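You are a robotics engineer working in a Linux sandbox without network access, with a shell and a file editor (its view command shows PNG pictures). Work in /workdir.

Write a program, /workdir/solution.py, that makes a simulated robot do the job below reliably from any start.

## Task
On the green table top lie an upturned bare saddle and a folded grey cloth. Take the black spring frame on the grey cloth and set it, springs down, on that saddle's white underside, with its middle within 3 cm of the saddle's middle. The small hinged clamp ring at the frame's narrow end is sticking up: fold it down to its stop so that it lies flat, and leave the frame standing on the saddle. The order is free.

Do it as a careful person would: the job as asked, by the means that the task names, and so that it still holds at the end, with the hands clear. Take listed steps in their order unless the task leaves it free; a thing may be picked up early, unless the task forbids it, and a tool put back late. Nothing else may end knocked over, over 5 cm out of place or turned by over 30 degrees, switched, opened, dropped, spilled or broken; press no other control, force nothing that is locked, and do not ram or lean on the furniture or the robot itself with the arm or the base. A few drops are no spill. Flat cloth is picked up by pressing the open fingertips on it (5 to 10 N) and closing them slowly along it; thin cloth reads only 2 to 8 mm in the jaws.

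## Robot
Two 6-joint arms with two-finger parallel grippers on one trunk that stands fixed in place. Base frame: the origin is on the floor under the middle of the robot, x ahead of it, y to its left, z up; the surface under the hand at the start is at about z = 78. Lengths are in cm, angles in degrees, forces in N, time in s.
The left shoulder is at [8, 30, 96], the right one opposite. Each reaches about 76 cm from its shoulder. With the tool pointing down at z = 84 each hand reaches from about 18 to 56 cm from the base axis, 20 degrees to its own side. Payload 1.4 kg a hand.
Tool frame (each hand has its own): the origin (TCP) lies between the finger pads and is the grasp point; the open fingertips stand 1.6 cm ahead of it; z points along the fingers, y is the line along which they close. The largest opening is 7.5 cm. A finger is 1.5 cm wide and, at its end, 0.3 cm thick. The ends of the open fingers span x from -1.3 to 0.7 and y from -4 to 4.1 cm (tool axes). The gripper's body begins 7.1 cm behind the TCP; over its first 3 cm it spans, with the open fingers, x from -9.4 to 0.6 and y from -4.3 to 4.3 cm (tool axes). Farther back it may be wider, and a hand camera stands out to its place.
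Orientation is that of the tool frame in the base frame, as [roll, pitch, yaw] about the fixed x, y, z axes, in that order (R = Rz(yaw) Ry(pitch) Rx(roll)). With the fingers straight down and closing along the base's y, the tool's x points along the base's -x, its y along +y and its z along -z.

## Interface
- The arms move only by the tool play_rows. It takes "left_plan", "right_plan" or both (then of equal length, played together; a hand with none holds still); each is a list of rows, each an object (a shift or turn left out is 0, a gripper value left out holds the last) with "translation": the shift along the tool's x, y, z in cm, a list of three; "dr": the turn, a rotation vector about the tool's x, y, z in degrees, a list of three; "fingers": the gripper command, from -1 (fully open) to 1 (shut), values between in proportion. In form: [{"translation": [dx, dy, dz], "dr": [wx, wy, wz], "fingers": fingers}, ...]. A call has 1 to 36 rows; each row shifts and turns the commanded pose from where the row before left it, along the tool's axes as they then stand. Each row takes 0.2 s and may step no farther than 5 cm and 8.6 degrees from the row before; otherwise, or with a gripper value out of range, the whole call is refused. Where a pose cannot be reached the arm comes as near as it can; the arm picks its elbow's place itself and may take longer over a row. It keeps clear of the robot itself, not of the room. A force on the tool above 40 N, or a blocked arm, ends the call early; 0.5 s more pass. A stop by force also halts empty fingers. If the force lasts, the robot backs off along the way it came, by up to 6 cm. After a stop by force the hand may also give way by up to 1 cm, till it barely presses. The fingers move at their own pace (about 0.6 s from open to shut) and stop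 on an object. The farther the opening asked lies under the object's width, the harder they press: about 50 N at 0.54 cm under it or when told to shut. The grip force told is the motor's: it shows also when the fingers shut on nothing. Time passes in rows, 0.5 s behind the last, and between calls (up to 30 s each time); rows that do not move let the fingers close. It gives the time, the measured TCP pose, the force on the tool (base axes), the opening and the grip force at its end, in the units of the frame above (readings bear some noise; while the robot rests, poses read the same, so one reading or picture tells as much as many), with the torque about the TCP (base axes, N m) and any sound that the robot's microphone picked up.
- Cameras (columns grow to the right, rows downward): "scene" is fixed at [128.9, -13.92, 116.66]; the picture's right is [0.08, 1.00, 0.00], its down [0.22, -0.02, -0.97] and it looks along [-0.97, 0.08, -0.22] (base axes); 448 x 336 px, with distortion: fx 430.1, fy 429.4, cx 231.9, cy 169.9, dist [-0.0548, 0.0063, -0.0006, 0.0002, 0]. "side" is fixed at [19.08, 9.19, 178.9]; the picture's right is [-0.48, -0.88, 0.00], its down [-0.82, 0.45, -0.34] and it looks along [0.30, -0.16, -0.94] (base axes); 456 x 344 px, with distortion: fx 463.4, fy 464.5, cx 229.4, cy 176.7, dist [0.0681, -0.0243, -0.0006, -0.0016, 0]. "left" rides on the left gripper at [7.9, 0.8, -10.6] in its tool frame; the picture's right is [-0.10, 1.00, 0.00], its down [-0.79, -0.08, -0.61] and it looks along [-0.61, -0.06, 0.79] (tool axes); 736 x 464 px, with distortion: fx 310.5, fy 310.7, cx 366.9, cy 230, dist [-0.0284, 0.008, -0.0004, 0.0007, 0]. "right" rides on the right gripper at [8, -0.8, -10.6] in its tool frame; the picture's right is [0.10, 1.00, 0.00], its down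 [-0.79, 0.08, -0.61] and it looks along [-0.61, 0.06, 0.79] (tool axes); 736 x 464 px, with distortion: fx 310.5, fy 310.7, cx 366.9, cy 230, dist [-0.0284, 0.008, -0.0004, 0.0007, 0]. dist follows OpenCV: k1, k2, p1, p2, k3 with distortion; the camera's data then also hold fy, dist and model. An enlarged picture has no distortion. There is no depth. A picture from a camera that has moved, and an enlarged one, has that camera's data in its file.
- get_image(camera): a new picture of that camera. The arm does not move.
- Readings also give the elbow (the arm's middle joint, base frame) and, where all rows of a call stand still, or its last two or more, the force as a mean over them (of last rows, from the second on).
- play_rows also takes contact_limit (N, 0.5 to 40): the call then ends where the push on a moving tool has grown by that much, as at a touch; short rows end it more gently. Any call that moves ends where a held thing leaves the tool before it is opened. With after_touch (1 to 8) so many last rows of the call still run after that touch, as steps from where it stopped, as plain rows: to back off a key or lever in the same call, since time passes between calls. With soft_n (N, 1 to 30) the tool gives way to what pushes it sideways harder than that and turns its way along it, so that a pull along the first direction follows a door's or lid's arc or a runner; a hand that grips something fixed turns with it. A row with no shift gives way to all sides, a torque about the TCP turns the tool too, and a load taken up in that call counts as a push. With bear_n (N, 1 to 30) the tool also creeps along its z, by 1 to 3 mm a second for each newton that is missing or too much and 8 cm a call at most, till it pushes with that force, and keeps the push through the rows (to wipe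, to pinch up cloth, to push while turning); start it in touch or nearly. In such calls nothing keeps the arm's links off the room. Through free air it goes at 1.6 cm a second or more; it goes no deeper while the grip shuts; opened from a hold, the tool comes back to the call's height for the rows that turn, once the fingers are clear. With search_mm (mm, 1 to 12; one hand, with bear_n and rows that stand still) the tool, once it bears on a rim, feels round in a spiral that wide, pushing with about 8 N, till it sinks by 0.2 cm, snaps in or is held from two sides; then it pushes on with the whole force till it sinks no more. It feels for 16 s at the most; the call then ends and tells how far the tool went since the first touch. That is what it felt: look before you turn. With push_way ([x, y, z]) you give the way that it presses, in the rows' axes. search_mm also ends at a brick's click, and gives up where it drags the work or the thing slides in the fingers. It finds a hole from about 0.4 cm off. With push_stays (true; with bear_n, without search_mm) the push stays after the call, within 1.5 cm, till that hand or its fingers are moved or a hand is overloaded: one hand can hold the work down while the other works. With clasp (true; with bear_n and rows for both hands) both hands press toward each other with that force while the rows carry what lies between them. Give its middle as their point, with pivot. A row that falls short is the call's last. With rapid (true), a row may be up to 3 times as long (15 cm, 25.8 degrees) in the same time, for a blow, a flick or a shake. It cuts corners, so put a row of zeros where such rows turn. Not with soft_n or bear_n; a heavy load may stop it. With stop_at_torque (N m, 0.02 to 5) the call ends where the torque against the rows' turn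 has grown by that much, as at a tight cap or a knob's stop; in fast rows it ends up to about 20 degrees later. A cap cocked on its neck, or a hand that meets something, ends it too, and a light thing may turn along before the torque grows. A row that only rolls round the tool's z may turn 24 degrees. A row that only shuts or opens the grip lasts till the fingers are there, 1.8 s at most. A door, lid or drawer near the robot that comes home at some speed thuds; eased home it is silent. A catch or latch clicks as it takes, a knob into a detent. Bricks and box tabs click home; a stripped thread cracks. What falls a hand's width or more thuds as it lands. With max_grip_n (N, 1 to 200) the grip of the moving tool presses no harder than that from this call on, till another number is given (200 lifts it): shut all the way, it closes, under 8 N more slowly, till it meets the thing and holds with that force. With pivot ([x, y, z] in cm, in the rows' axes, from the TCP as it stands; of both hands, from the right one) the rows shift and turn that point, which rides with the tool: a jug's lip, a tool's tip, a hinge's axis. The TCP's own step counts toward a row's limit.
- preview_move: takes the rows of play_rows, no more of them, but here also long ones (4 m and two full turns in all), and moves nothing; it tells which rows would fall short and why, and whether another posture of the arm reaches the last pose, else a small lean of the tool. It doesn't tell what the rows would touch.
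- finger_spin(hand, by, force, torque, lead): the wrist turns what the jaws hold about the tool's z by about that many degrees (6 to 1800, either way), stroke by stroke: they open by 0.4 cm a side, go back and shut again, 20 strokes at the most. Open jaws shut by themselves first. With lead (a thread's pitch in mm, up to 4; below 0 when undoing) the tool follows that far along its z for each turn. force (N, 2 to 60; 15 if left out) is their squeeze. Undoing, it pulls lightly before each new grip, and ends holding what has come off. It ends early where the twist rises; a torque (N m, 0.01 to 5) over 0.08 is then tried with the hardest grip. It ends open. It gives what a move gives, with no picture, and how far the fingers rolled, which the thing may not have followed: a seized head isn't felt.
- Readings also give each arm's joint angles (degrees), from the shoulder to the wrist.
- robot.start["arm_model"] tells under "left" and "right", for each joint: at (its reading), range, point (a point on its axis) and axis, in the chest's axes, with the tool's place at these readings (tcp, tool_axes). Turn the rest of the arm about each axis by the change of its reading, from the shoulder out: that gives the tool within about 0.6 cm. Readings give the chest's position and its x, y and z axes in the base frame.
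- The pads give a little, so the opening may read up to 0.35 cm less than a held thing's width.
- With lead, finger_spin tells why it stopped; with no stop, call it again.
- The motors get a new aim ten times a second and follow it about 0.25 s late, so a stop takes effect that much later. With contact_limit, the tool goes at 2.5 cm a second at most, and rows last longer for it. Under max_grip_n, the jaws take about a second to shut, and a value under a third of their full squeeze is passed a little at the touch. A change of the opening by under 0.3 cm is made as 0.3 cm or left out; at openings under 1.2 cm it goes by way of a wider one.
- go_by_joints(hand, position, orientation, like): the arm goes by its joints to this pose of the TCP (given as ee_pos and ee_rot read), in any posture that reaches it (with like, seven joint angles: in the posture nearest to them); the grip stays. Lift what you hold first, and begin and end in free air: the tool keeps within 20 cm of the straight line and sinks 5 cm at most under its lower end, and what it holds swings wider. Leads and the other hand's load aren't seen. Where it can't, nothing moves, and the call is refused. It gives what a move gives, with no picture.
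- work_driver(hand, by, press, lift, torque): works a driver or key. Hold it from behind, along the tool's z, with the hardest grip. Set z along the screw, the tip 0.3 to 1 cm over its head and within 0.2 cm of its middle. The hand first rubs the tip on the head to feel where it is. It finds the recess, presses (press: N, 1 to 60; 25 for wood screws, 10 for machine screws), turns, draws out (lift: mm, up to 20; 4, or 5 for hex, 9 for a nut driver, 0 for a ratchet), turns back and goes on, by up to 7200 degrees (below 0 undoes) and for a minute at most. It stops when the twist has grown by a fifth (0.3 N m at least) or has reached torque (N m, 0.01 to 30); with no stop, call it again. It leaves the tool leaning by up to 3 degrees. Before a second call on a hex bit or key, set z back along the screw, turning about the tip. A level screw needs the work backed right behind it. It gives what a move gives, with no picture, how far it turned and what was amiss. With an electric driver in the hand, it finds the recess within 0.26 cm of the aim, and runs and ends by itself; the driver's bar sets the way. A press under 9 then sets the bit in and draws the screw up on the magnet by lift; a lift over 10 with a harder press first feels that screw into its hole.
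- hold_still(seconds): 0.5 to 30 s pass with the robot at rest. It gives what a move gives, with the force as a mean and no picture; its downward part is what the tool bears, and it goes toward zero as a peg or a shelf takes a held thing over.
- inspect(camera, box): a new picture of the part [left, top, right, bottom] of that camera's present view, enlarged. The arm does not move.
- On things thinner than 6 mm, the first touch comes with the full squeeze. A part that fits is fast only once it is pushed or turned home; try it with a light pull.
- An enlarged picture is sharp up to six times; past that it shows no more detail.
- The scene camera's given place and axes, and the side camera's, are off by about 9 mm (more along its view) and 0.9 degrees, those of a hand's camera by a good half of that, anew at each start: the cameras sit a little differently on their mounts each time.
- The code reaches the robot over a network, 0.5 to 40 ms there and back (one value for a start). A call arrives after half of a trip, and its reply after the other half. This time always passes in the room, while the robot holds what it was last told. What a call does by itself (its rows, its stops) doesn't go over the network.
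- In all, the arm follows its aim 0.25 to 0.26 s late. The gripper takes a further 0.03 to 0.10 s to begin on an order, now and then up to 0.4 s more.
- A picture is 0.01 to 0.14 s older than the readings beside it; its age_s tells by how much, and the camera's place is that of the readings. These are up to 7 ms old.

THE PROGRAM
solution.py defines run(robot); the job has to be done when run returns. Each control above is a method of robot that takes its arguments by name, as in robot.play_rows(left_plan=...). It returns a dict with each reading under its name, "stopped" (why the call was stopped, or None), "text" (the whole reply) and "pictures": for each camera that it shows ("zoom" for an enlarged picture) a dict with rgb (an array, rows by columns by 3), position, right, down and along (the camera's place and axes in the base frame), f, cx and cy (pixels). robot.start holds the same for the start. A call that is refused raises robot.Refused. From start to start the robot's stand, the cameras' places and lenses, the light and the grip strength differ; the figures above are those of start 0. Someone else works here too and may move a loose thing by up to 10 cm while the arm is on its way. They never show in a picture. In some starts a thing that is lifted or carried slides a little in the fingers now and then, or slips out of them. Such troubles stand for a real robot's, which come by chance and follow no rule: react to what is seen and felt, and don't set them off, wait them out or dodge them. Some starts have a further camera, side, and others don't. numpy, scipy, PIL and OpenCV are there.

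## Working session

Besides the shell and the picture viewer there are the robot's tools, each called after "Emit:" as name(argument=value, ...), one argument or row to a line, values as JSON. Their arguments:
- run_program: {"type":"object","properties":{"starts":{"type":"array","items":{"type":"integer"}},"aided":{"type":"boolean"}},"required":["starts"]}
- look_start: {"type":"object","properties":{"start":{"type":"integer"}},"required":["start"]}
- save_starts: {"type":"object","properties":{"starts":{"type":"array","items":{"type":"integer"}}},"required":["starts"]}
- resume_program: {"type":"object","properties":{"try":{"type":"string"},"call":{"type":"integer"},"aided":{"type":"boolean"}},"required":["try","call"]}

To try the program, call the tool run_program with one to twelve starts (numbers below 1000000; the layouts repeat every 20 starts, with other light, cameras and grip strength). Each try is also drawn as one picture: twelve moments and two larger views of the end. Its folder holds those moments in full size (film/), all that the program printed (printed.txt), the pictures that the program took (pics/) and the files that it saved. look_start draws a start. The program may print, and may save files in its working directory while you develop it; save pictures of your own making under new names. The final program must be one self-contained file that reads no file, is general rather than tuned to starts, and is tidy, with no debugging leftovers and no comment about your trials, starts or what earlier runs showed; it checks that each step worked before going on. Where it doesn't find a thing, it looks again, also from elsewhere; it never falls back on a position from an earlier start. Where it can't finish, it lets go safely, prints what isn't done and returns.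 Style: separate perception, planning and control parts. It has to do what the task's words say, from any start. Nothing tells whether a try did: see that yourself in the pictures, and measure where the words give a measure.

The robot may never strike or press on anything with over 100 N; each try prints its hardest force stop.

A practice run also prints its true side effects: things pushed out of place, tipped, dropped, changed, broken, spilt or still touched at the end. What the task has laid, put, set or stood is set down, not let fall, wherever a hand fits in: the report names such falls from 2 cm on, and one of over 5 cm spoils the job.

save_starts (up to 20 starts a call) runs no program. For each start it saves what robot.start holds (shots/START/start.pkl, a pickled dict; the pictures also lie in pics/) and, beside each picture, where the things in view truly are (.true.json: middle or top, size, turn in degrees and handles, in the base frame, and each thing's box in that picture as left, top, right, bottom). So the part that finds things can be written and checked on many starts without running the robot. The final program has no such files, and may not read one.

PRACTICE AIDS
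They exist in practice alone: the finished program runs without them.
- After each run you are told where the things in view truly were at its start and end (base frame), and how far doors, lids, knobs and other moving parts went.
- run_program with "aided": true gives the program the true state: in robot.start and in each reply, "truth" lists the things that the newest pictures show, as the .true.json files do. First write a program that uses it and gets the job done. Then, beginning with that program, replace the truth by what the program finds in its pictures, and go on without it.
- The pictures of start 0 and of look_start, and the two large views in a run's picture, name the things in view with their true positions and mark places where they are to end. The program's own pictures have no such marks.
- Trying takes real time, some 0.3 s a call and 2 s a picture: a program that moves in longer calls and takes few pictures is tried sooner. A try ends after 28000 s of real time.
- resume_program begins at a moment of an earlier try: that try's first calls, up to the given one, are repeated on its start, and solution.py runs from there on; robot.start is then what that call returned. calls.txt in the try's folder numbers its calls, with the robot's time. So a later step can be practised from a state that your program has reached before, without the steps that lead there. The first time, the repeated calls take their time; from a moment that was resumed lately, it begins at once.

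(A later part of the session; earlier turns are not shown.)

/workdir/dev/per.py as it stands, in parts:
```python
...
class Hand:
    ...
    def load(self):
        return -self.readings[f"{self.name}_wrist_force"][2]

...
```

View /workdir/runs/047_start401/film.png

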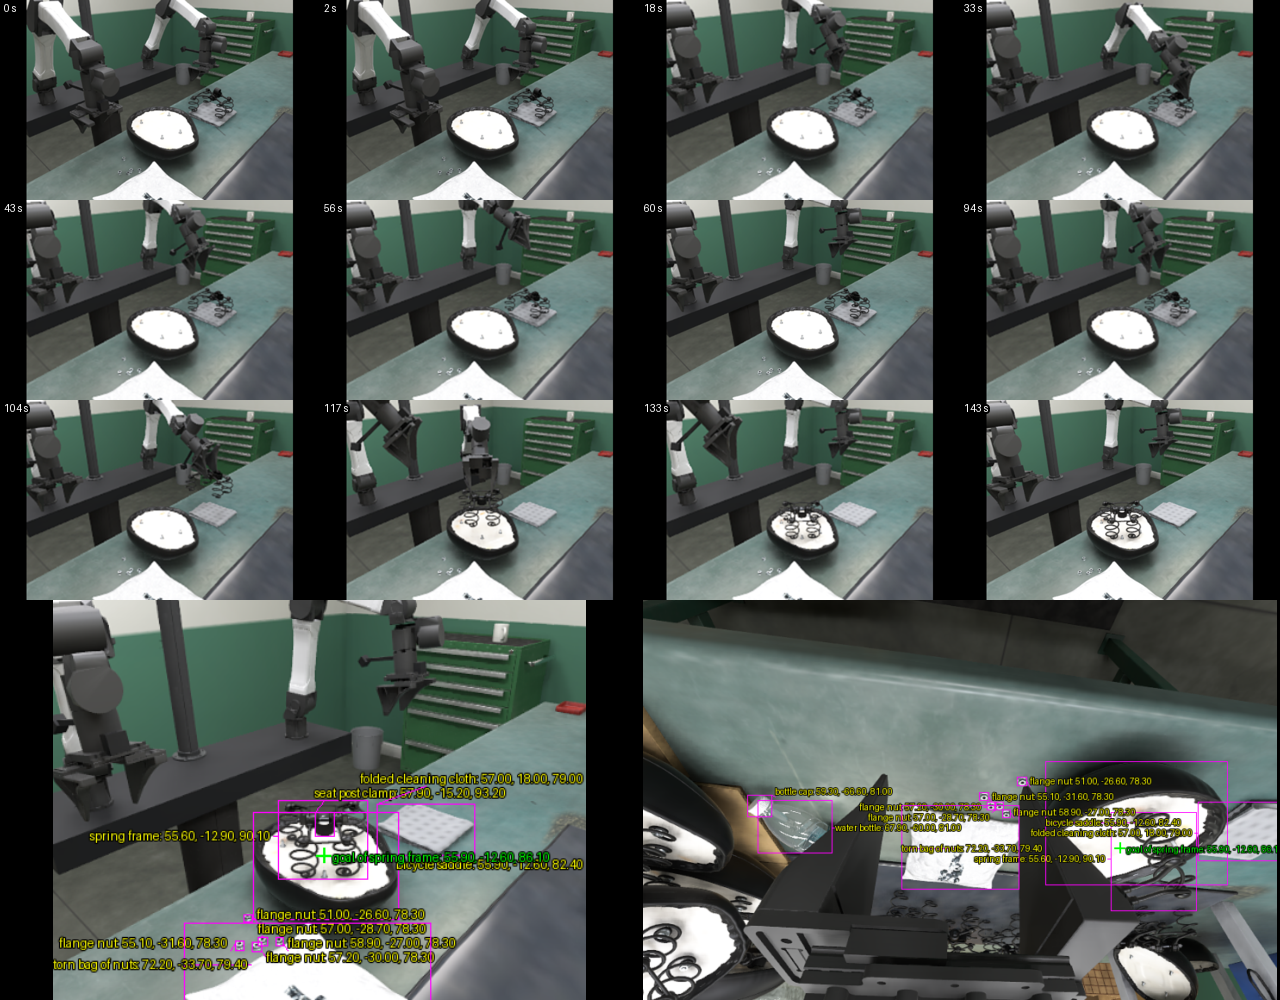

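View /workdir/runs/047_start403/film.png

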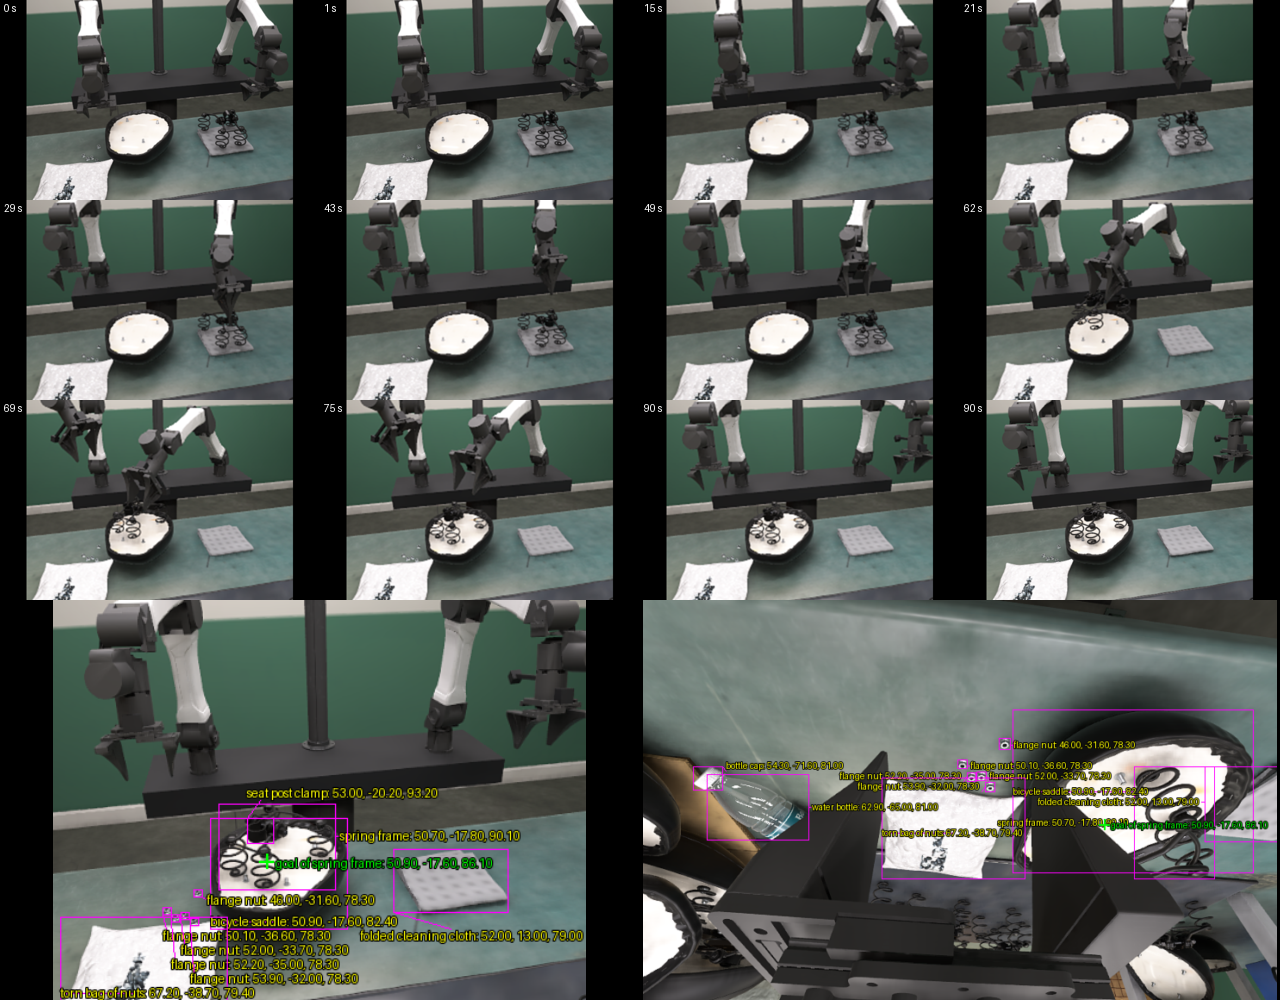

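```bash
cd /workdir && cp solution.py dev/final_047.py && cp -r src dev/src_047 && ls runs/047_start403/pics | grep png; cat runs/047_start401/printed.txt
```

```text
000_left.png
000_right.png
000_scene.png
000_side.png
001_scene.png
002_side.png
003_scene.png
004_side.png
010_left.png
015_left.png
022_left.png
029_left.png
034_left.png
037_left.png
043_zoom.png
044_zoom.png
049_right.png
050_zoom.png
051_zoom.png
063_right.png
065_right.png
066_zoom.png
067_zoom.png
Looking again: stopped in row 9 (left hand): the held thing left the tool; the commanded pose is now the measured one
```

```bash
cd /workdir && python3 - <<'E'
from PIL import Image
a=Image.open('runs/047_start403/pics/010_left.png'); b=Image.open('runs/047_start403/pics/063_right.png'); c=Image.open('runs/047_start403/pics/066_zoom.png')
o=Image.new('RGB',(1472,464)); o.paste(a,(0,0)); o.paste(b,(736,0)); o.save('dev/chk403.png')
E
```

```text
(no output)
```

View /workdir/dev/chk403.png

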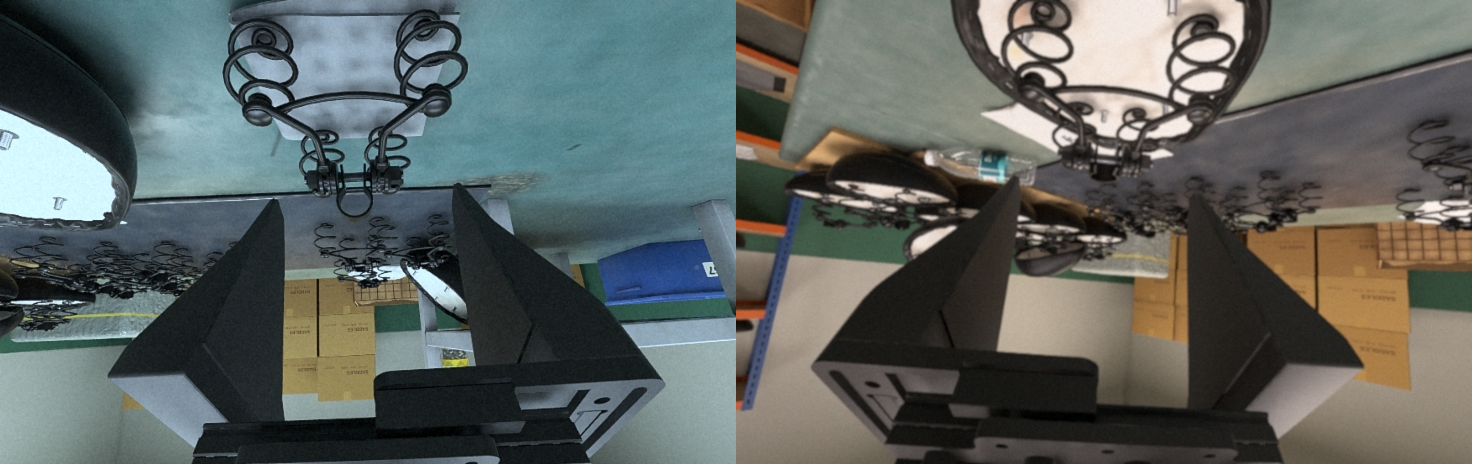

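Emit:
run_program(
  starts=[1412,2713,3914,6115,8816,14217,33318,57719,86420,141421,271822,314163],
)

```text
start 1412: the program ran to its end; ended at 89 s after 57 calls; force stops 0; side effects: none; picture: runs/048_start1412/film.png
truly, at the start (base frame, cm): spring frame middle [51.9, 13.0, 84.3], turned -90.0 degrees; bicycle saddle middle [50.9, -17.6, 82.4], turned -111.0 degrees; seat post clamp middle [53.6, 13.0, 89.3], turned to 80.0 degrees (shut 0.0, open 100.0); flange nut middle [46.0, -31.6, 78.3], turned -50.0 degrees; flange nut middle [52.0, -33.7, 78.3], turned -67.0 degrees; flange nut middle [52.2, -35.0, 78.3], turned -44.0 degrees; flange nut middle [53.9, -32.0, 78.3], turned -90.0 degrees; folded cleaning cloth middle [52.0, 13.0, 79.0], turned -90.0 degrees; torn bag of nuts middle [67.2, -38.7, 79.4]; water bottle middle [62.9, -65.0, 81.0], turned -53.0 degrees
truly, at the end (base frame, cm): spring frame middle [50.2, -17.8, 90.1], turned -137.0 degrees; bicycle saddle middle [50.9, -17.6, 82.4], turned -111.0 degrees; seat post clamp middle [52.5, -20.2, 93.2], turned to -0.0 degrees (shut 0.0, open 100.0); flange nut middle [46.0, -31.6, 78.3], turned -50.0 degrees; flange nut middle [50.1, -36.6, 78.3], turned -21.0 degrees; flange nut middle [52.2, -35.0, 78.3], turned -44.0 degrees; flange nut middle [52.0, -33.7, 78.3], turned -67.0 degrees; flange nut middle [53.9, -32.0, 78.3], turned -90.0 degrees; folded cleaning cloth middle [52.0, 13.0, 79.0], turned -90.0 degrees; torn bag of nuts middle [67.2, -38.7, 79.4]; bottle cap middle [54.3, -71.6, 81.0], turned -53.0 degrees; water bottle middle [62.9, -65.0, 81.0], turned -53.0 degrees
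truly, parts that move: seat post clamp turns from 0 (shut) to 100 (open) degrees: 80 at the start, -0 to 80 on the way, -0 at the end; seat post clamp turns from 0 (shut) to 100 (open) degrees: 29.2 at the start, -0 to 29.2 on the way, -0 at the end; seat post clamp turns from 0 (shut) to 100 (open) degrees: -0 at the start, -0 to -0 on the way, -0 at the end; seat post clamp turns from 0 (shut) to 100 (open) degrees: -0 at the start, -0 to -0 on the way, -0 at the end; seat post clamp turns from 0 (shut) to 100 (open) degrees: -0 at the start, -0 to -0 on the way, -0 at the end

start 2713: the program ran to its end; ended at 90 s after 61 calls; force stops 0; side effects: none; picture: runs/048_start2713/film.png
truly, at the start (base frame, cm): spring frame middle [56.9, 18.0, 84.3], turned -90.0 degrees; bicycle saddle middle [55.9, -12.6, 82.4], turned -111.0 degrees; seat post clamp middle [58.6, 18.0, 89.3], turned to 80.0 degrees (shut 0.0, open 100.0); flange nut middle [51.0, -26.6, 78.3], turned -50.0 degrees; flange nut middle [55.1, -31.6, 78.3], turned -21.0 degrees; flange nut middle [57.0, -28.7, 78.3], turned -67.0 degrees; flange nut middle [57.2, -30.0, 78.3], turned -44.0 degrees; flange nut middle [58.9, -27.0, 78.3], turned -90.0 degrees; folded cleaning cloth middle [57.0, 18.0, 79.0], turned -90.0 degrees; torn bag of nuts middle [72.2, -33.7, 79.4]; water bottle middle [67.9, -60.0, 81.0], turned -53.0 degrees; bottle cap middle [59.3, -66.6, 81.0], turned -53.0 degrees
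truly, at the end (base frame, cm): spring frame middle [55.0, -12.4, 90.1], turned -137.0 degrees; bicycle saddle middle [55.9, -12.6, 82.4], turned -111.0 degrees; seat post clamp middle [57.3, -14.7, 93.2], turned to -0.0 degrees (shut 0.0, open 100.0); flange nut middle [51.0, -26.6, 78.3], turned -50.0 degrees; flange nut middle [55.1, -31.6, 78.3], turned -21.0 degrees; flange nut middle [57.2, -30.0, 78.3], turned -44.0 degrees; flange nut middle [57.0, -28.7, 78.3], turned -67.0 degrees; flange nut middle [58.9, -27.0, 78.3], turned -90.0 degrees; folded cleaning cloth middle [57.0, 18.0, 79.0], turned -90.0 degrees; bottle cap middle [59.3, -66.6, 81.0], turned -53.0 degrees; torn bag of nuts middle [72.2, -33.7, 79.4]; water bottle middle [67.9, -60.0, 81.0], turned -53.0 degrees
truly, parts that move: seat post clamp turns from 0 (shut) to 100 (open) degrees: 80 at the start, -0 to 80 on the way, -0 at the end; seat post clamp turns from 0 (shut) to 100 (open) degrees: 22.4 at the start, -0 to 22.4 on the way, -0 at the end; seat post clamp turns from 0 (shut) to 100 (open) degrees: -0 at the start, -0 to -0 on the way, -0 at the end; seat post clamp turns from 0 (shut) to 100 (open) degrees: -0 at the start, -0 to -0 on the way, -0 at the end; seat post clamp turns from 0 (shut) to 100 (open) degrees: -0 at the start, -0 to -0 on the way, -0 at the end

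start 3914: the program ran to its end; ended at 295 s after 144 calls; force stops 0; side effects: none; picture: runs/048_start3914/film.png
truly, at the start (base frame, cm): spring frame middle [56.9, 13.0, 84.3], turned -90.0 degrees; bicycle saddle middle [55.9, -17.6, 82.4], turned -111.0 degrees; seat post clamp middle [58.6, 13.0, 89.3], turned to 80.0 degrees (shut 0.0, open 100.0); flange nut middle [51.0, -31.6, 78.3], turned -50.0 degrees; flange nut middle [55.1, -36.6, 78.3], turned -21.0 degrees; flange nut middle [57.0, -33.7, 78.3], turned -67.0 degrees; flange nut middle [57.2, -35.0, 78.3], turned -44.0 degrees; flange nut middle [58.9, -32.0, 78.3], turned -90.0 degrees; folded cleaning cloth middle [57.0, 13.0, 79.0], turned -90.0 degrees; torn bag of nuts middle [72.2, -38.7, 79.4]
truly, at the end (base frame, cm): spring frame middle [55.5, -18.0, 90.1], turned -136.0 degrees; bicycle saddle middle [55.9, -17.6, 82.4], turned -111.0 degrees; seat post clamp middle [57.8, -20.3, 93.2], turned to -0.0 degrees (shut 0.0, open 100.0); flange nut middle [51.0, -31.6, 78.3], turned -50.0 degrees; flange nut middle [55.1, -36.6, 78.3], turned -21.0 degrees; flange nut middle [57.0, -33.7, 78.3], turned -67.0 degrees; flange nut middle [57.2, -35.0, 78.3], turned -44.0 degrees; flange nut middle [58.9, -32.0, 78.3], turned -90.0 degrees; folded cleaning cloth middle [57.4, 12.9, 79.0], turned -90.0 degrees; torn bag of nuts middle [72.2, -38.7, 79.4]; bottle cap middle [59.3, -71.6, 81.0], turned -53.0 degrees
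truly, parts that move: seat post clamp turns from 0 (shut) to 100 (open) degrees: 80 at the start, -0 to 80 on the way, -0 at the end; seat post clamp turns from 0 (shut) to 100 (open) degrees: 27.9 at the start, -0 to 27.9 on the way, -0 at the end; seat post clamp turns from 0 (shut) to 100 (open) degrees: -0 at the start, -0 to -0 on the way, -0 at the end; seat post clamp turns from 0 (shut) to 100 (open) degrees: -0 at the start, -0 to -0 on the way, -0 at the end; seat post clamp turns from 0 (shut) to 100 (open) degrees: -0 at the start, -0 to -0 on the way, -0 at the end
Looking again: stopped in row 8 (left hand): the held thing left the tool; the commanded pose is now the measured one
Looking again: stopped in row 8 (left hand): the held thing left the tool; the commanded pose is now the measured one
Looking again: stopped in row 8 (left hand): the held thing left the tool; the commanded pose is now the measured one
Looking again: stopped in row 9 (left hand): the held thing left the tool; the commanded pose is now the measured one

start 6115: the program ran to its end; ended at 86 s after 56 calls; force stops 0; side effects: none; picture: runs/048_start6115/film.png
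truly, at the start (base frame, cm): spring frame middle [56.9, 18.0, 84.3], turned -90.0 degrees; bicycle saddle middle [55.9, -12.6, 82.4], turned -111.0 degrees; seat post clamp middle [58.6, 18.0, 89.3], turned to 80.0 degrees (shut 0.0, open 100.0); flange nut middle [51.0, -26.6, 78.3], turned -50.0 degrees; flange nut middle [55.1, -31.6, 78.3], turned -21.0 degrees; flange nut middle [57.0, -28.7, 78.3], turned -67.0 degrees; flange nut middle [57.2, -30.0, 78.3], turned -44.0 degrees; flange nut middle [58.9, -27.0, 78.3], turned -90.0 degrees; folded cleaning cloth middle [57.0, 18.0, 79.0], turned -90.0 degrees; torn bag of nuts middle [72.2, -33.7, 79.4]; water bottle middle [67.9, -60.0, 81.0], turned -53.0 degrees; bottle cap middle [59.3, -66.6, 81.0], turned -53.0 degrees
truly, at the end (base frame, cm): spring frame middle [56.2, -12.9, 90.1], turned -134.0 degrees; bicycle saddle middle [55.9, -12.6, 82.4], turned -111.0 degrees; seat post clamp middle [58.6, -15.2, 93.2], turned to -0.0 degrees (shut 0.0, open 100.0); flange nut middle [51.0, -26.6, 78.3], turned -50.0 degrees; flange nut middle [55.1, -31.6, 78.3], turned -21.0 degrees; flange nut middle [57.2, -30.0, 78.3], turned -44.0 degrees; flange nut middle [57.0, -28.7, 78.3], turned -67.0 degrees; flange nut middle [58.9, -27.0, 78.3], turned -90.0 degrees; folded cleaning cloth middle [57.0, 18.0, 79.0], turned -90.0 degrees; bottle cap middle [59.3, -66.6, 81.0], turned -53.0 degrees; torn bag of nuts middle [72.2, -33.7, 79.4]; water bottle middle [67.9, -60.0, 81.0], turned -53.0 degrees
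truly, parts that move: seat post clamp turns from 0 (shut) to 100 (open) degrees: 80 at the start, -0 to 80 on the way, -0 at the end; seat post clamp turns from 0 (shut) to 100 (open) degrees: 27.1 at the start, -0 to 27.1 on the way, -0 at the end; seat post clamp turns from 0 (shut) to 100 (open) degrees: -0 at the start, -0 to -0 on the way, -0 at the end; seat post clamp turns from 0 (shut) to 100 (open) degrees: -0 at the start, -0 to -0 on the way, -0 at the end; seat post clamp turns from 0 (shut) to 100 (open) degrees: -0 at the start, -0 to -0 on the way, -0 at the end

start 8816: the program ran to its end; ended at 193 s after 108 calls; force stops 0; side effects: none; picture: runs/048_start8816/film.png
truly, at the start (base frame, cm): spring frame middle [56.9, 13.0, 84.3], turned -90.0 degrees; bicycle saddle middle [55.9, -17.6, 82.4], turned -111.0 degrees; seat post clamp middle [58.6, 13.0, 89.3], turned to 80.0 degrees (shut 0.0, open 100.0); flange nut middle [51.0, -31.6, 78.3], turned -50.0 degrees; flange nut middle [55.1, -36.6, 78.3], turned -21.0 degrees; flange nut middle [57.0, -33.7, 78.3], turned -67.0 degrees; flange nut middle [57.2, -35.0, 78.3], turned -44.0 degrees; flange nut middle [58.9, -32.0, 78.3], turned -90.0 degrees; folded cleaning cloth middle [57.0, 13.0, 79.0], turned -90.0 degrees; torn bag of nuts middle [72.2, -38.7, 79.4]
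truly, at the end (base frame, cm): spring frame middle [55.8, -17.7, 90.1], turned -83.0 degrees; bicycle saddle middle [55.9, -17.6, 82.4], turned -111.0 degrees; seat post clamp middle [59.1, -17.3, 93.2], turned to -0.0 degrees (shut 0.0, open 100.0); flange nut middle [51.0, -31.6, 78.3], turned -50.0 degrees; flange nut middle [55.1, -36.6, 78.3], turned -21.0 degrees; flange nut middle [57.0, -33.7, 78.3], turned -67.0 degrees; flange nut middle [57.2, -35.0, 78.3], turned -44.0 degrees; flange nut middle [58.9, -32.0, 78.3], turned -90.0 degrees; folded cleaning cloth middle [56.9, 12.8, 79.0], turned -90.0 degrees; torn bag of nuts middle [72.2, -38.7, 79.4]
truly, parts that move: seat post clamp turns from 0 (shut) to 100 (open) degrees: 80 at the start, -0 to 80 on the way, -0 at the end; seat post clamp turns from 0 (shut) to 100 (open) degrees: 23.4 at the start, -0 to 23.4 on the way, -0 at the end; seat post clamp turns from 0 (shut) to 100 (open) degrees: -0 at the start, -0 to -0 on the way, -0 at the end; seat post clamp turns from 0 (shut) to 100 (open) degrees: -0 at the start, -0 to -0 on the way, -0 at the end; seat post clamp turns from 0 (shut) to 100 (open) degrees: -0 at the start, -0 to -0 on the way, -0 at the end
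Looking again: stopped in row 8 (left hand): the held thing left the tool; the commanded pose is now the measured one
Looking again: stopped in row 10 (left hand): the held thing left the tool; the commanded pose is now the measured one

start 14217: the program ran to its end; ended at 328 s after 167 calls; force stops 0; side effects: none; picture: runs/048_start14217/film.png
truly, at the start (base frame, cm): spring frame middle [56.9, 13.0, 84.3], turned -90.0 degrees; bicycle saddle middle [55.9, -17.6, 82.4], turned -111.0 degrees; seat post clamp middle [58.6, 13.0, 89.3], turned to 80.0 degrees (shut 0.0, open 100.0); flange nut middle [51.0, -31.6, 78.3], turned -50.0 degrees; flange nut middle [55.1, -36.6, 78.3], turned -21.0 degrees; flange nut middle [57.0, -33.7, 78.3], turned -67.0 degrees; flange nut middle [57.2, -35.0, 78.3], turned -44.0 degrees; flange nut middle [58.9, -32.0, 78.3], turned -90.0 degrees; folded cleaning cloth middle [57.0, 13.0, 79.0], turned -90.0 degrees; torn bag of nuts middle [72.2, -38.7, 79.4]
truly, at the end (base frame, cm): spring frame middle [55.7, -17.5, 90.1], turned -87.0 degrees; bicycle saddle middle [55.9, -17.6, 82.4], turned -111.0 degrees; seat post clamp middle [58.9, -17.3, 93.2], turned to -0.0 degrees (shut 0.0, open 100.0); flange nut middle [51.0, -31.6, 78.3], turned -50.0 degrees; flange nut middle [55.1, -36.6, 78.3], turned -21.0 degrees; flange nut middle [57.0, -33.7, 78.3], turned -67.0 degrees; flange nut middle [57.2, -35.0, 78.3], turned -44.0 degrees; flange nut middle [58.9, -32.0, 78.3], turned -90.0 degrees; folded cleaning cloth middle [57.1, 13.6, 79.0], turned -95.0 degrees; torn bag of nuts middle [72.2, -38.7, 79.4]
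truly, parts that move: seat post clamp turns from 0 (shut) to 100 (open) degrees: 80 at the start, -0 to 80 on the way, -0 at the end; seat post clamp turns from 0 (shut) to 100 (open) degrees: 26.8 at the start, 4.4 to 26.8 on the way, 4.4 at the end; seat post clamp turns from 0 (shut) to 100 (open) degrees: -0 at the start, -0 to -0 on the way, -0 at the end; seat post clamp turns from 0 (shut) to 100 (open) degrees: -0 at the start, -0 to -0 on the way, -0 at the end; seat post clamp turns from 0 (shut) to 100 (open) degrees: 4 at the start, -0 to 4 on the way, -0 at the end; seat post clamp turns from 0 (shut) to 100 (open) degrees: -0 at the start, -0 to -0 on the way, -0 at the end
Looking again: stopped in row 10 (left hand): the held thing left the tool; the commanded pose is now the measured one
Looking again: stopped in row 9 (left hand): the held thing left the tool; the commanded pose is now the measured one
Looking again: the spring frame has left the fingers
Looking again: stopped in row 9 (right hand): the held thing left the tool; the commanded pose is now the measured one

start 33318: the program ran to its end; ended at 93 s after 62 calls; force stops 0; side effects: none; picture: runs/048_start33318/film.png
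truly, at the start (base frame, cm): spring frame middle [56.9, 13.0, 84.3], turned -90.0 degrees; bicycle saddle middle [55.9, -17.6, 82.4], turned -111.0 degrees; seat post clamp middle [58.6, 13.0, 89.3], turned to 80.0 degrees (shut 0.0, open 100.0); flange nut middle [51.0, -31.6, 78.3], turned -50.0 degrees; flange nut middle [55.1, -36.6, 78.3], turned -21.0 degrees; flange nut middle [57.0, -33.7, 78.3], turned -67.0 degrees; flange nut middle [57.2, -35.0, 78.3], turned -44.0 degrees; flange nut middle [58.9, -32.0, 78.3], turned -90.0 degrees; folded cleaning cloth middle [57.0, 13.0, 79.0], turned -90.0 degrees; torn bag of nuts middle [72.2, -38.7, 79.4]
truly, at the end (base frame, cm): spring frame middle [55.7, -18.1, 90.1], turned -136.0 degrees; bicycle saddle middle [55.9, -17.6, 82.4], turned -111.0 degrees; seat post clamp middle [58.0, -20.4, 93.2], turned to -0.0 degrees (shut 0.0, open 100.0); flange nut middle [51.0, -31.6, 78.3], turned -50.0 degrees; flange nut middle [55.1, -36.6, 78.3], turned -21.0 degrees; flange nut middle [57.0, -33.7, 78.3], turned -67.0 degrees; flange nut middle [57.2, -35.0, 78.3], turned -44.0 degrees; flange nut middle [58.9, -32.0, 78.3], turned -90.0 degrees; folded cleaning cloth middle [57.0, 13.0, 79.0], turned -90.0 degrees; torn bag of nuts middle [72.2, -38.7, 79.4]; bottle cap middle [59.3, -71.6, 81.0], turned -53.0 degrees
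truly, parts that move: seat post clamp turns from 0 (shut) to 100 (open) degrees: 80 at the start, -0 to 80 on the way, -0 at the end; seat post clamp turns from 0 (shut) to 100 (open) degrees: 28.5 at the start, -0 to 28.5 on the way, -0 at the end; seat post clamp turns from 0 (shut) to 100 (open) degrees: -0 at the start, -0 to -0 on the way, -0 at the end; seat post clamp turns from 0 (shut) to 100 (open) degrees: -0 at the start, -0 to -0 on the way, -0 at the end; seat post clamp turns from 0 (shut) to 100 (open) degrees: -0 at the start, -0 to -0 on the way, -0 at the end

start 57719: the program ran to its end; ended at 96 s after 65 calls; force stops 0; side effects: none; picture: runs/048_start57719/film.png
truly, at the start (base frame, cm): spring frame middle [56.9, 13.0, 84.3], turned -90.0 degrees; bicycle saddle middle [55.9, -17.6, 82.4], turned -111.0 degrees; seat post clamp middle [58.6, 13.0, 89.3], turned to 80.0 degrees (shut 0.0, open 100.0); flange nut middle [51.0, -31.6, 78.3], turned -50.0 degrees; flange nut middle [55.1, -36.6, 78.3], turned -21.0 degrees; flange nut middle [57.0, -33.7, 78.3], turned -67.0 degrees; flange nut middle [57.2, -35.0, 78.3], turned -44.0 degrees; flange nut middle [58.9, -32.0, 78.3], turned -90.0 degrees; folded cleaning cloth middle [57.0, 13.0, 79.0], turned -90.0 degrees; torn bag of nuts middle [72.2, -38.7, 79.4]
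truly, at the end (base frame, cm): spring frame middle [54.6, -17.1, 90.1], turned -135.0 degrees; bicycle saddle middle [55.9, -17.6, 82.4], turned -111.0 degrees; seat post clamp middle [56.9, -19.4, 93.2], turned to -0.0 degrees (shut 0.0, open 100.0); flange nut middle [51.0, -31.6, 78.3], turned -50.0 degrees; flange nut middle [55.1, -36.6, 78.3], turned -21.0 degrees; flange nut middle [57.0, -33.7, 78.3], turned -67.0 degrees; flange nut middle [57.2, -35.0, 78.3], turned -44.0 degrees; flange nut middle [58.9, -32.0, 78.3], turned -90.0 degrees; folded cleaning cloth middle [57.0, 12.9, 79.0], turned -90.0 degrees; torn bag of nuts middle [72.2, -38.7, 79.4]; bottle cap middle [59.3, -71.6, 81.0], turned -53.0 degrees
truly, parts that move: seat post clamp turns from 0 (shut) to 100 (open) degrees: 80 at the start, -0 to 80 on the way, -0 at the end; seat post clamp turns from 0 (shut) to 100 (open) degrees: 27.4 at the start, 0.2 to 27.4 on the way, 0.2 at the end; seat post clamp turns from 0 (shut) to 100 (open) degrees: -0 at the start, -0 to -0 on the way, -0 at the end; seat post clamp turns from 0 (shut) to 100 (open) degrees: -0 at the start, -0 to -0 on the way, -0 at the end; seat post clamp turns from 0 (shut) to 100 (open) degrees: -0 at the start, -0 to -0 on the way, -0 at the end

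start 86420: the program ran to its end; ended at 98 s after 64 calls; force stops 0; side effects: none; picture: runs/048_start86420/film.png
truly, at the start (base frame, cm): spring frame middle [51.9, 13.0, 84.3], turned -90.0 degrees; bicycle saddle middle [50.9, -17.6, 82.4], turned -111.0 degrees; seat post clamp middle [53.6, 13.0, 89.3], turned to 80.0 degrees (shut 0.0, open 100.0); flange nut middle [46.0, -31.6, 78.3], turned -50.0 degrees; flange nut middle [50.1, -36.6, 78.3], turned -21.0 degrees; flange nut middle [52.0, -33.7, 78.3], turned -67.0 degrees; flange nut middle [52.2, -35.0, 78.3], turned -44.0 degrees; flange nut middle [53.9, -32.0, 78.3], turned -90.0 degrees; folded cleaning cloth middle [52.0, 13.0, 79.0], turned -90.0 degrees; torn bag of nuts middle [67.2, -38.7, 79.4]; water bottle middle [62.9, -65.0, 81.0], turned -53.0 degrees; bottle cap middle [54.3, -71.6, 81.0], turned -53.0 degrees
truly, at the end (base frame, cm): spring frame middle [50.1, -18.2, 90.1], turned -138.0 degrees; bicycle saddle middle [50.9, -17.6, 82.4], turned -111.0 degrees; seat post clamp middle [52.3, -20.7, 93.2], turned to -0.0 degrees (shut 0.0, open 100.0); flange nut middle [46.0, -31.6, 78.3], turned -50.0 degrees; flange nut middle [50.1, -36.6, 78.3], turned -21.0 degrees; flange nut middle [52.2, -35.0, 78.3], turned -44.0 degrees; flange nut middle [52.0, -33.7, 78.3], turned -67.0 degrees; flange nut middle [53.9, -32.0, 78.3], turned -90.0 degrees; folded cleaning cloth middle [52.0, 12.9, 79.0], turned -90.0 degrees; torn bag of nuts middle [67.2, -38.7, 79.4]; bottle cap middle [54.3, -71.6, 81.0], turned -53.0 degrees; water bottle middle [62.9, -65.0, 81.0], turned -53.0 degrees
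truly, parts that move: seat post clamp turns from 0 (shut) to 100 (open) degrees: 80 at the start, -0 to 80 on the way, -0 at the end; seat post clamp turns from 0 (shut) to 100 (open) degrees: 29.5 at the start, 8.5 to 29.5 on the way, 8.5 at the end; seat post clamp turns from 0 (shut) to 100 (open) degrees: -0 at the start, -0 to -0 on the way, -0 at the end; seat post clamp turns from 0 (shut) to 100 (open) degrees: -0 at the start, -0 to -0 on the way, -0 at the end; seat post clamp turns from 0 (shut) to 100 (open) degrees: 7.3 at the start, -0 to 7.3 on the way, -0 at the end; seat post clamp turns from 0 (shut) to 100 (open) degrees: -0 at the start, -0 to -0 on the way, -0 at the end

start 141421: the program ran to its end; ended at 103 s after 71 calls; force stops 0; side effects: none; picture: runs/048_start141421/film.png
truly, at the start (base frame, cm): spring frame middle [56.9, 18.0, 84.3], turned -90.0 degrees; bicycle saddle middle [55.9, -12.6, 82.4], turned -111.0 degrees; seat post clamp middle [58.6, 18.0, 89.3], turned to 80.0 degrees (shut 0.0, open 100.0); flange nut middle [51.0, -26.6, 78.3], turned -50.0 degrees; flange nut middle [55.1, -31.6, 78.3], turned -21.0 degrees; flange nut middle [57.0, -28.7, 78.3], turned -67.0 degrees; flange nut middle [57.2, -30.0, 78.3], turned -44.0 degrees; flange nut middle [58.9, -27.0, 78.3], turned -90.0 degrees; folded cleaning cloth middle [57.0, 18.0, 79.0], turned -90.0 degrees; torn bag of nuts middle [72.2, -33.7, 79.4]; water bottle middle [67.9, -60.0, 81.0], turned -53.0 degrees; bottle cap middle [59.3, -66.6, 81.0], turned -53.0 degrees
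truly, at the end (base frame, cm): spring frame middle [55.6, -13.0, 90.1], turned -135.0 degrees; bicycle saddle middle [55.9, -12.6, 82.4], turned -111.0 degrees; seat post clamp middle [57.9, -15.3, 93.2], turned to -0.0 degrees (shut 0.0, open 100.0); flange nut middle [51.0, -26.6, 78.3], turned -50.0 degrees; flange nut middle [55.1, -31.6, 78.3], turned -21.0 degrees; flange nut middle [57.2, -30.0, 78.3], turned -44.0 degrees; flange nut middle [57.0, -28.7, 78.3], turned -67.0 degrees; flange nut middle [58.9, -27.0, 78.3], turned -90.0 degrees; folded cleaning cloth middle [57.0, 18.0, 79.0], turned -90.0 degrees; bottle cap middle [59.3, -66.6, 81.0], turned -53.0 degrees; torn bag of nuts middle [72.2, -33.7, 79.4]; water bottle middle [67.9, -60.0, 81.0], turned -53.0 degrees
truly, parts that move: seat post clamp turns from 0 (shut) to 100 (open) degrees: 80 at the start, -0 to 80 on the way, -0 at the end; seat post clamp turns from 0 (shut) to 100 (open) degrees: 33.8 at the start, 3.3 to 33.8 on the way, 3.3 at the end; seat post clamp turns from 0 (shut) to 100 (open) degrees: -0 at the start, -0 to -0 on the way, -0 at the end; seat post clamp turns from 0 (shut) to 100 (open) degrees: -0 at the start, -0 to -0 on the way, -0 at the end; seat post clamp turns from 0 (shut) to 100 (open) degrees: 3 at the start, -0 to 3 on the way, -0 at the end; seat post clamp turns from 0 (shut) to 100 (open) degrees: -0 at the start, -0 to -0 on the way, -0 at the end

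start 271822: the program ran to its end; ended at 102 s after 71 calls; force stops 0; side effects: none; picture: runs/048_start271822/film.png
truly, at the start (base frame, cm): spring frame middle [56.9, 13.0, 84.3], turned -90.0 degrees; bicycle saddle middle [55.9, -17.6, 82.4], turned -111.0 degrees; seat post clamp middle [58.6, 13.0, 89.3], turned to 80.0 degrees (shut 0.0, open 100.0); flange nut middle [51.0, -31.6, 78.3], turned -50.0 degrees; flange nut middle [55.1, -36.6, 78.3], turned -21.0 degrees; flange nut middle [57.0, -33.7, 78.3], turned -67.0 degrees; flange nut middle [57.2, -35.0, 78.3], turned -44.0 degrees; flange nut middle [58.9, -32.0, 78.3], turned -90.0 degrees; folded cleaning cloth middle [57.0, 13.0, 79.0], turned -90.0 degrees; torn bag of nuts middle [72.2, -38.7, 79.4]
truly, at the end (base frame, cm): spring frame middle [55.5, -17.7, 90.1], turned -136.0 degrees; bicycle saddle middle [55.9, -17.6, 82.4], turned -111.0 degrees; seat post clamp middle [57.8, -20.0, 93.2], turned to -0.0 degrees (shut 0.0, open 100.0); flange nut middle [51.0, -31.6, 78.3], turned -50.0 degrees; flange nut middle [55.1, -36.6, 78.3], turned -21.0 degrees; flange nut middle [57.0, -33.7, 78.3], turned -67.0 degrees; flange nut middle [57.2, -35.0, 78.3], turned -44.0 degrees; flange nut middle [58.9, -32.0, 78.3], turned -90.0 degrees; folded cleaning cloth middle [57.0, 13.0, 79.0], turned -90.0 degrees; torn bag of nuts middle [72.2, -38.7, 79.4]
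truly, parts that move: seat post clamp turns from 0 (shut) to 100 (open) degrees: 80 at the start, -0 to 80 on the way, -0 at the end; seat post clamp turns from 0 (shut) to 100 (open) degrees: 19.9 at the start, 9.7 to 19.9 on the way, 9.7 at the end; seat post clamp turns from 0 (shut) to 100 (open) degrees: -0 at the start, -0 to -0 on the way, -0 at the end; seat post clamp turns from 0 (shut) to 100 (open) degrees: 9.6 at the start, -0 to 9.6 on the way, -0 at the end; seat post clamp turns from 0 (shut) to 100 (open) degrees: -0 at the start, -0 to -0 on the way, -0 at the end

start 314163: the program ran to its end; ended at 90 s after 59 calls; force stops 0; side effects: none; picture: runs/048_start314163/film.png
truly, at the start (base frame, cm): spring frame middle [51.9, 13.0, 84.3], turned -90.0 degrees; bicycle saddle middle [50.9, -17.6, 82.4], turned -111.0 degrees; seat post clamp middle [53.6, 13.0, 89.3], turned to 80.0 degrees (shut 0.0, open 100.0); flange nut middle [46.0, -31.6, 78.3], turned -50.0 degrees; flange nut middle [50.1, -36.6, 78.3], turned -21.0 degrees; flange nut middle [52.0, -33.7, 78.3], turned -67.0 degrees; flange nut middle [52.2, -35.0, 78.3], turned -44.0 degrees; flange nut middle [53.9, -32.0, 78.3], turned -90.0 degrees; folded cleaning cloth middle [52.0, 13.0, 79.0], turned -90.0 degrees; torn bag of nuts middle [67.2, -38.7, 79.4]; water bottle middle [62.9, -65.0, 81.0], turned -53.0 degrees
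truly, at the end (base frame, cm): spring frame middle [50.5, -17.7, 90.1], turned -134.0 degrees; bicycle saddle middle [50.9, -17.6, 82.4], turned -111.0 degrees; seat post clamp middle [52.9, -19.9, 93.2], turned to -0.0 degrees (shut 0.0, open 100.0); flange nut middle [46.0, -31.6, 78.3], turned -50.0 degrees; flange nut middle [50.1, -36.6, 78.3], turned -21.0 degrees; flange nut middle [52.2, -35.0, 78.3], turned -44.0 degrees; flange nut middle [52.0, -33.7, 78.3], turned -67.0 degrees; flange nut middle [53.9, -32.0, 78.3], turned -90.0 degrees; folded cleaning cloth middle [52.0, 12.9, 79.0], turned -90.0 degrees; torn bag of nuts middle [67.2, -38.7, 79.4]; bottle cap middle [54.3, -71.6, 81.0], turned -53.0 degrees; water bottle middle [62.9, -65.0, 81.0], turned -53.0 degrees
truly, parts that move: seat post clamp turns from 0 (shut) to 100 (open) degrees: 80 at the start, -0 to 80 on the way, -0 at the end; seat post clamp turns from 0 (shut) to 100 (open) degrees: 31 at the start, -0 to 31 on the way, -0 at the end; seat post clamp turns from 0 (shut) to 100 (open) degrees: -0 at the start, -0 to -0 on the way, -0 at the end; seat post clamp turns from 0 (shut) to 100 (open) degrees: -0 at the start, -0 to -0 on the way, -0 at the end; seat post clamp turns from 0 (shut) to 100 (open) degrees: -0 at the start, -0 to -0 on the way, -0 at the end
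```

View /workdir/runs/048_start14217/film.png

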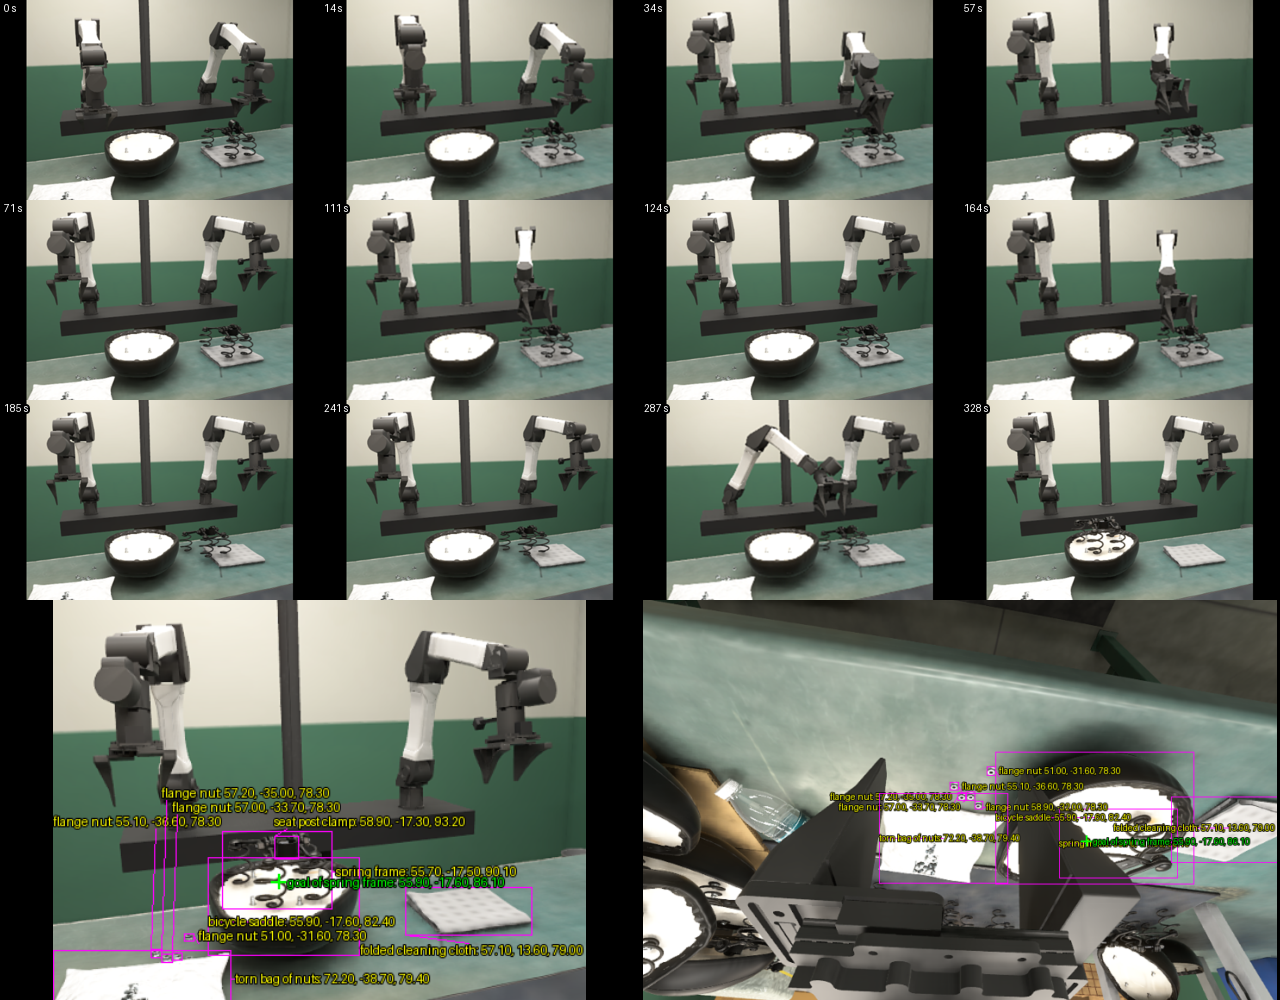

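```bash
cd /workdir && cat > dev/t61.py <<'E'
import glob,re,sys,pickle,os
import numpy as np
np.set_printoptions(precision=2,suppress=True,linewidth=200)
rows_=[]
for d in sorted(glob.glob('/workdir/runs/0[1234]*_*')):
    if not os.path.exists(d+'/log.pkl') or not os.path.exists(d+'/log.txt'): continue
    if 'PICK_UP' not in open(d+'/log.txt').read(): continue
    try: log=pickle.load(open(d+'/log.pkl','rb'))
    except Exception: continue
    for i,(n,kw,r) in enumerate(log[:-1]):
        if n!='play_rows': continue
        h='left' if 'left_plan' in kw else 'right'
        p=kw[h+'_plan']
        if len(p)==1 and p[0].get('fingers')==1.0 and r[h+'_width']>5.6 and r[h+'_width']<6.4:
            n2,kw2,r2=log[i+1]
            if n2!='play_rows' or h+'_plan' not in kw2 or len(kw2[h+'_plan'])<3: continue
            rows_.append((d.split('/')[-1],h[0],r[h+'_width'],r[h+'_gripper_force'],len(kw2[h+'_plan']),r2[h+'_width'],r2[h+'_gripper_force'],(r2['stopped'] or '')[:48]))
    del log
pickle.dump(rows_,open('/workdir/dev/lifts.pkl','wb'))
print(len(rows_))
for x in rows_:
    if x[-1] or abs(x[2]-x[5])>0.1: print(x)
ok=[x for x in rows_ if not x[-1]]
print(np.percentile([x[3] for x in ok],[0,5,25,50,75,95,100]),np.percentile([x[2] for x in ok],[0,5,25,50,75,95,100]))
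E
python3 dev/t61.py
```

```text
132
('027_start106', 'l', 5.96, 56.1, 9, 0.0, 43.3, 'stopped in row 9 (left hand): the held thing lef')
('027_start106', 'l', 5.96, 56.1, 6, 0.0, 39.5, 'stopped in row 6 (left hand): the held thing lef')
('027_start111', 'l', 5.96, 58.3, 9, 0.0, 42.0, 'stopped in row 9 (left hand): the held thing lef')
('028_start146', 'l', 5.98, 56.0, 9, 0.0, 38.5, 'stopped in row 9 (left hand): the held thing lef')
('036_start301', 'r', 5.97, 58.5, 9, 0.0, 44.6, 'stopped in row 8 (right hand): the held thing le')
('036_start302', 'l', 5.98, 50.2, 9, 0.0, 38.5, 'stopped in row 9 (left hand): the held thing lef')
('036_start302', 'l', 6.03, 49.4, 9, 0.0, 36.3, 'stopped in row 9 (left hand): the held thing lef')
('036_start306', 'l', 5.98, 56.3, 9, 0.0, 41.7, 'stopped in row 8 (left hand): the held thing lef')
('040_start306', 'l', 5.98, 56.1, 10, 0.0, 41.4, 'stopped in row 8 (left hand): the held thing lef')
('041_start305', 'l', 5.96, 50.1, 10, 0.0, 38.4, 'stopped in row 8 (left hand): the held thing lef')
('041_start310', 'l', 5.98, 50.2, 10, 0.0, 28.8, 'stopped in row 9 (left hand): the held thing lef')
('044_start303', 'l', 5.98, 57.5, 10, 0.0, 43.7, 'stopped in row 10 (left hand): the held thing le')
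('044_start303', 'r', 5.98, 56.3, 7, 0.0, 42.6, 'stopped in row 7 (right hand): the held thing le')
[22.4  46.94 50.45 55.7  56.75 58.22 59.3 ] [5.93 5.95 5.96 5.97 5.98 5.98 5.99]
```

```bash
cd /workdir && cat dev/v_grasp.py; ls -la dev/v_grasp.py; python3 - <<'E'
import pickle,numpy as np
log=pickle.load(open('runs/044_start303/log.pkl','rb'))
for i in (32,33,34):
    n,kw,r=log[i]
    print(n,len(kw.get('left_plan',[])),r['t'],r['left_ee_pos'],r['left_ee_rot'],r['left_width'],r.get('sound'))
    th=r.get('truth'); 
    if th:
        th=th['things'] if isinstance(th,dict) else th
        print([t for t in th if t['name']=='spring frame'][:1])
print(log[33][2]['text'][:700])
E
```

```text
def _truth(robot):
    r=robot.get_image(camera='scene'); th=r['truth']; th=th['things'] if isinstance(th,dict) else th
    return [t for t in th if t['name']=='spring frame' and t['centre'][0]<78 and abs(t['centre'][1])<45][0]
_grip=Hand.grip
def _g(s,f):
    _grip(s,f)
    if f==SHUT and s.opening>1: t=_truth(s.robot); print('   shut',s.opening,t['centre'],t['yaw'],end=' ')
Hand.grip=_g
def _run(robot):
    job=Job(robot); hand=job.hands[0]
    job.survey(); folding=plan_fold(job.hands,job.frame); job.examine(folding[0]); job.fold_ring(*folding,80)
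    for x,z,tilt,N in VARIANTS:
        try:
            print(_truth(robot)['centre'],end=''); grasp=shift(x,0,7.0+z)@tool_axes(0,tilt)
            if N<100: hand.readings=robot.play_rows(left_plan=[{}],max_grip_n=N)
            held=job.pick_up(hand,grasp)
            w=hand.opening; f=hand.readings['left_gripper_force']; t1=_truth(robot).get('tilt')
            hand.command([shift(0,0,-2)@hand.aim,hand.aim]*2,2)
            t2=_truth(robot).get('tilt')
            print(x,z,tilt,N,'-> w',w,'F',f,'tilt',t1,t2)
            if t2>4: job.bring_over(hand,job.find_hold(hand,held),job.cloth); held=job.find_hold(hand,held)
            job.set_down(hand,held,job.cloth)
        except Setback as e:
            print(x,z,tilt,N,'FAIL',e, hand.opening); job.withdraw(); job.survey()
            if lean(job.frame)>5: print('leaning')
-rw-r--r-- 1 agent agent 1393 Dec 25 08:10 dev/v_grasp.py
play_rows 1 41.1 [50.86, 12.75, 87.56] [177.0, 58.6, 176.0] 5.98 None
[{'name': 'spring frame', 'centre': [51.6, 12.8, 84.3], 'size': [15.9, 16.7, 8.8], 'yaw': -89.0, 'tilt': 0, 'foot_top_z': [79.9, 88.8]}]
play_rows 10 44.7 [52.23, 12.1, 101.2] [-179.3, 63.6, 178.9] 0.0 None
[{'name': 'spring frame', 'centre': [46.9, 9.9, 83.4], 'size': [15.9, 16.7, 8.8], 'yaw': -82.0, 'tilt': 10, 'foot_top_z': [77.6, 89.2]}]
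hold_still 0 45.8 [52.23, 12.1, 101.2] [-179.3, 63.7, 178.9] 0.0 None
[{'name': 'spring frame', 'centre': [46.9, 9.9, 83.4], 'size': [15.9, 16.7, 8.8], 'yaw': -82.0, 'tilt': 10, 'foot_top_z': [77.6, 89.2]}]
t: 44.7
left_ee_pos: [52.23, 12.1, 101.2]
left_ee_rot: [-179.3, 63.6, 178.9]
left_wrist_force: [0.1, 0.5, -0.6]
left_torque: [-0.01, 0.01, 0.0]
left_width: 0.0
left_gripper_force: 43.7
left_joint angles: [27.7, 10.0, 0.0, 107.3, 1.5, 113.0, 12.5]
left_elbow: [11.8, 26.91, 122.01]
right_ee_pos: [34.92, -38.05, 97.79]
right_ee_rot: [-179.5, 9.3, 179.9]
right_wrist_force: [-0.4, -0.3, 0.0]
right_torque: [0.0, -0.04, 0.0]
right_width: 7.49
right_gripper_force: 0.0
right_joint angles: [-14.5, 6.9, 0.0, 96.8, 67.1, 88.2, -14.2]
right_elbow: [10.99, -31.3, 122.21]
left joints allow a turn about the tool's z of: [130.0, -100.0]
chest position: [0.01, -0.01, 96.01]
chest axes: [[1.0, 0.0, 0.0], [0.0,
```

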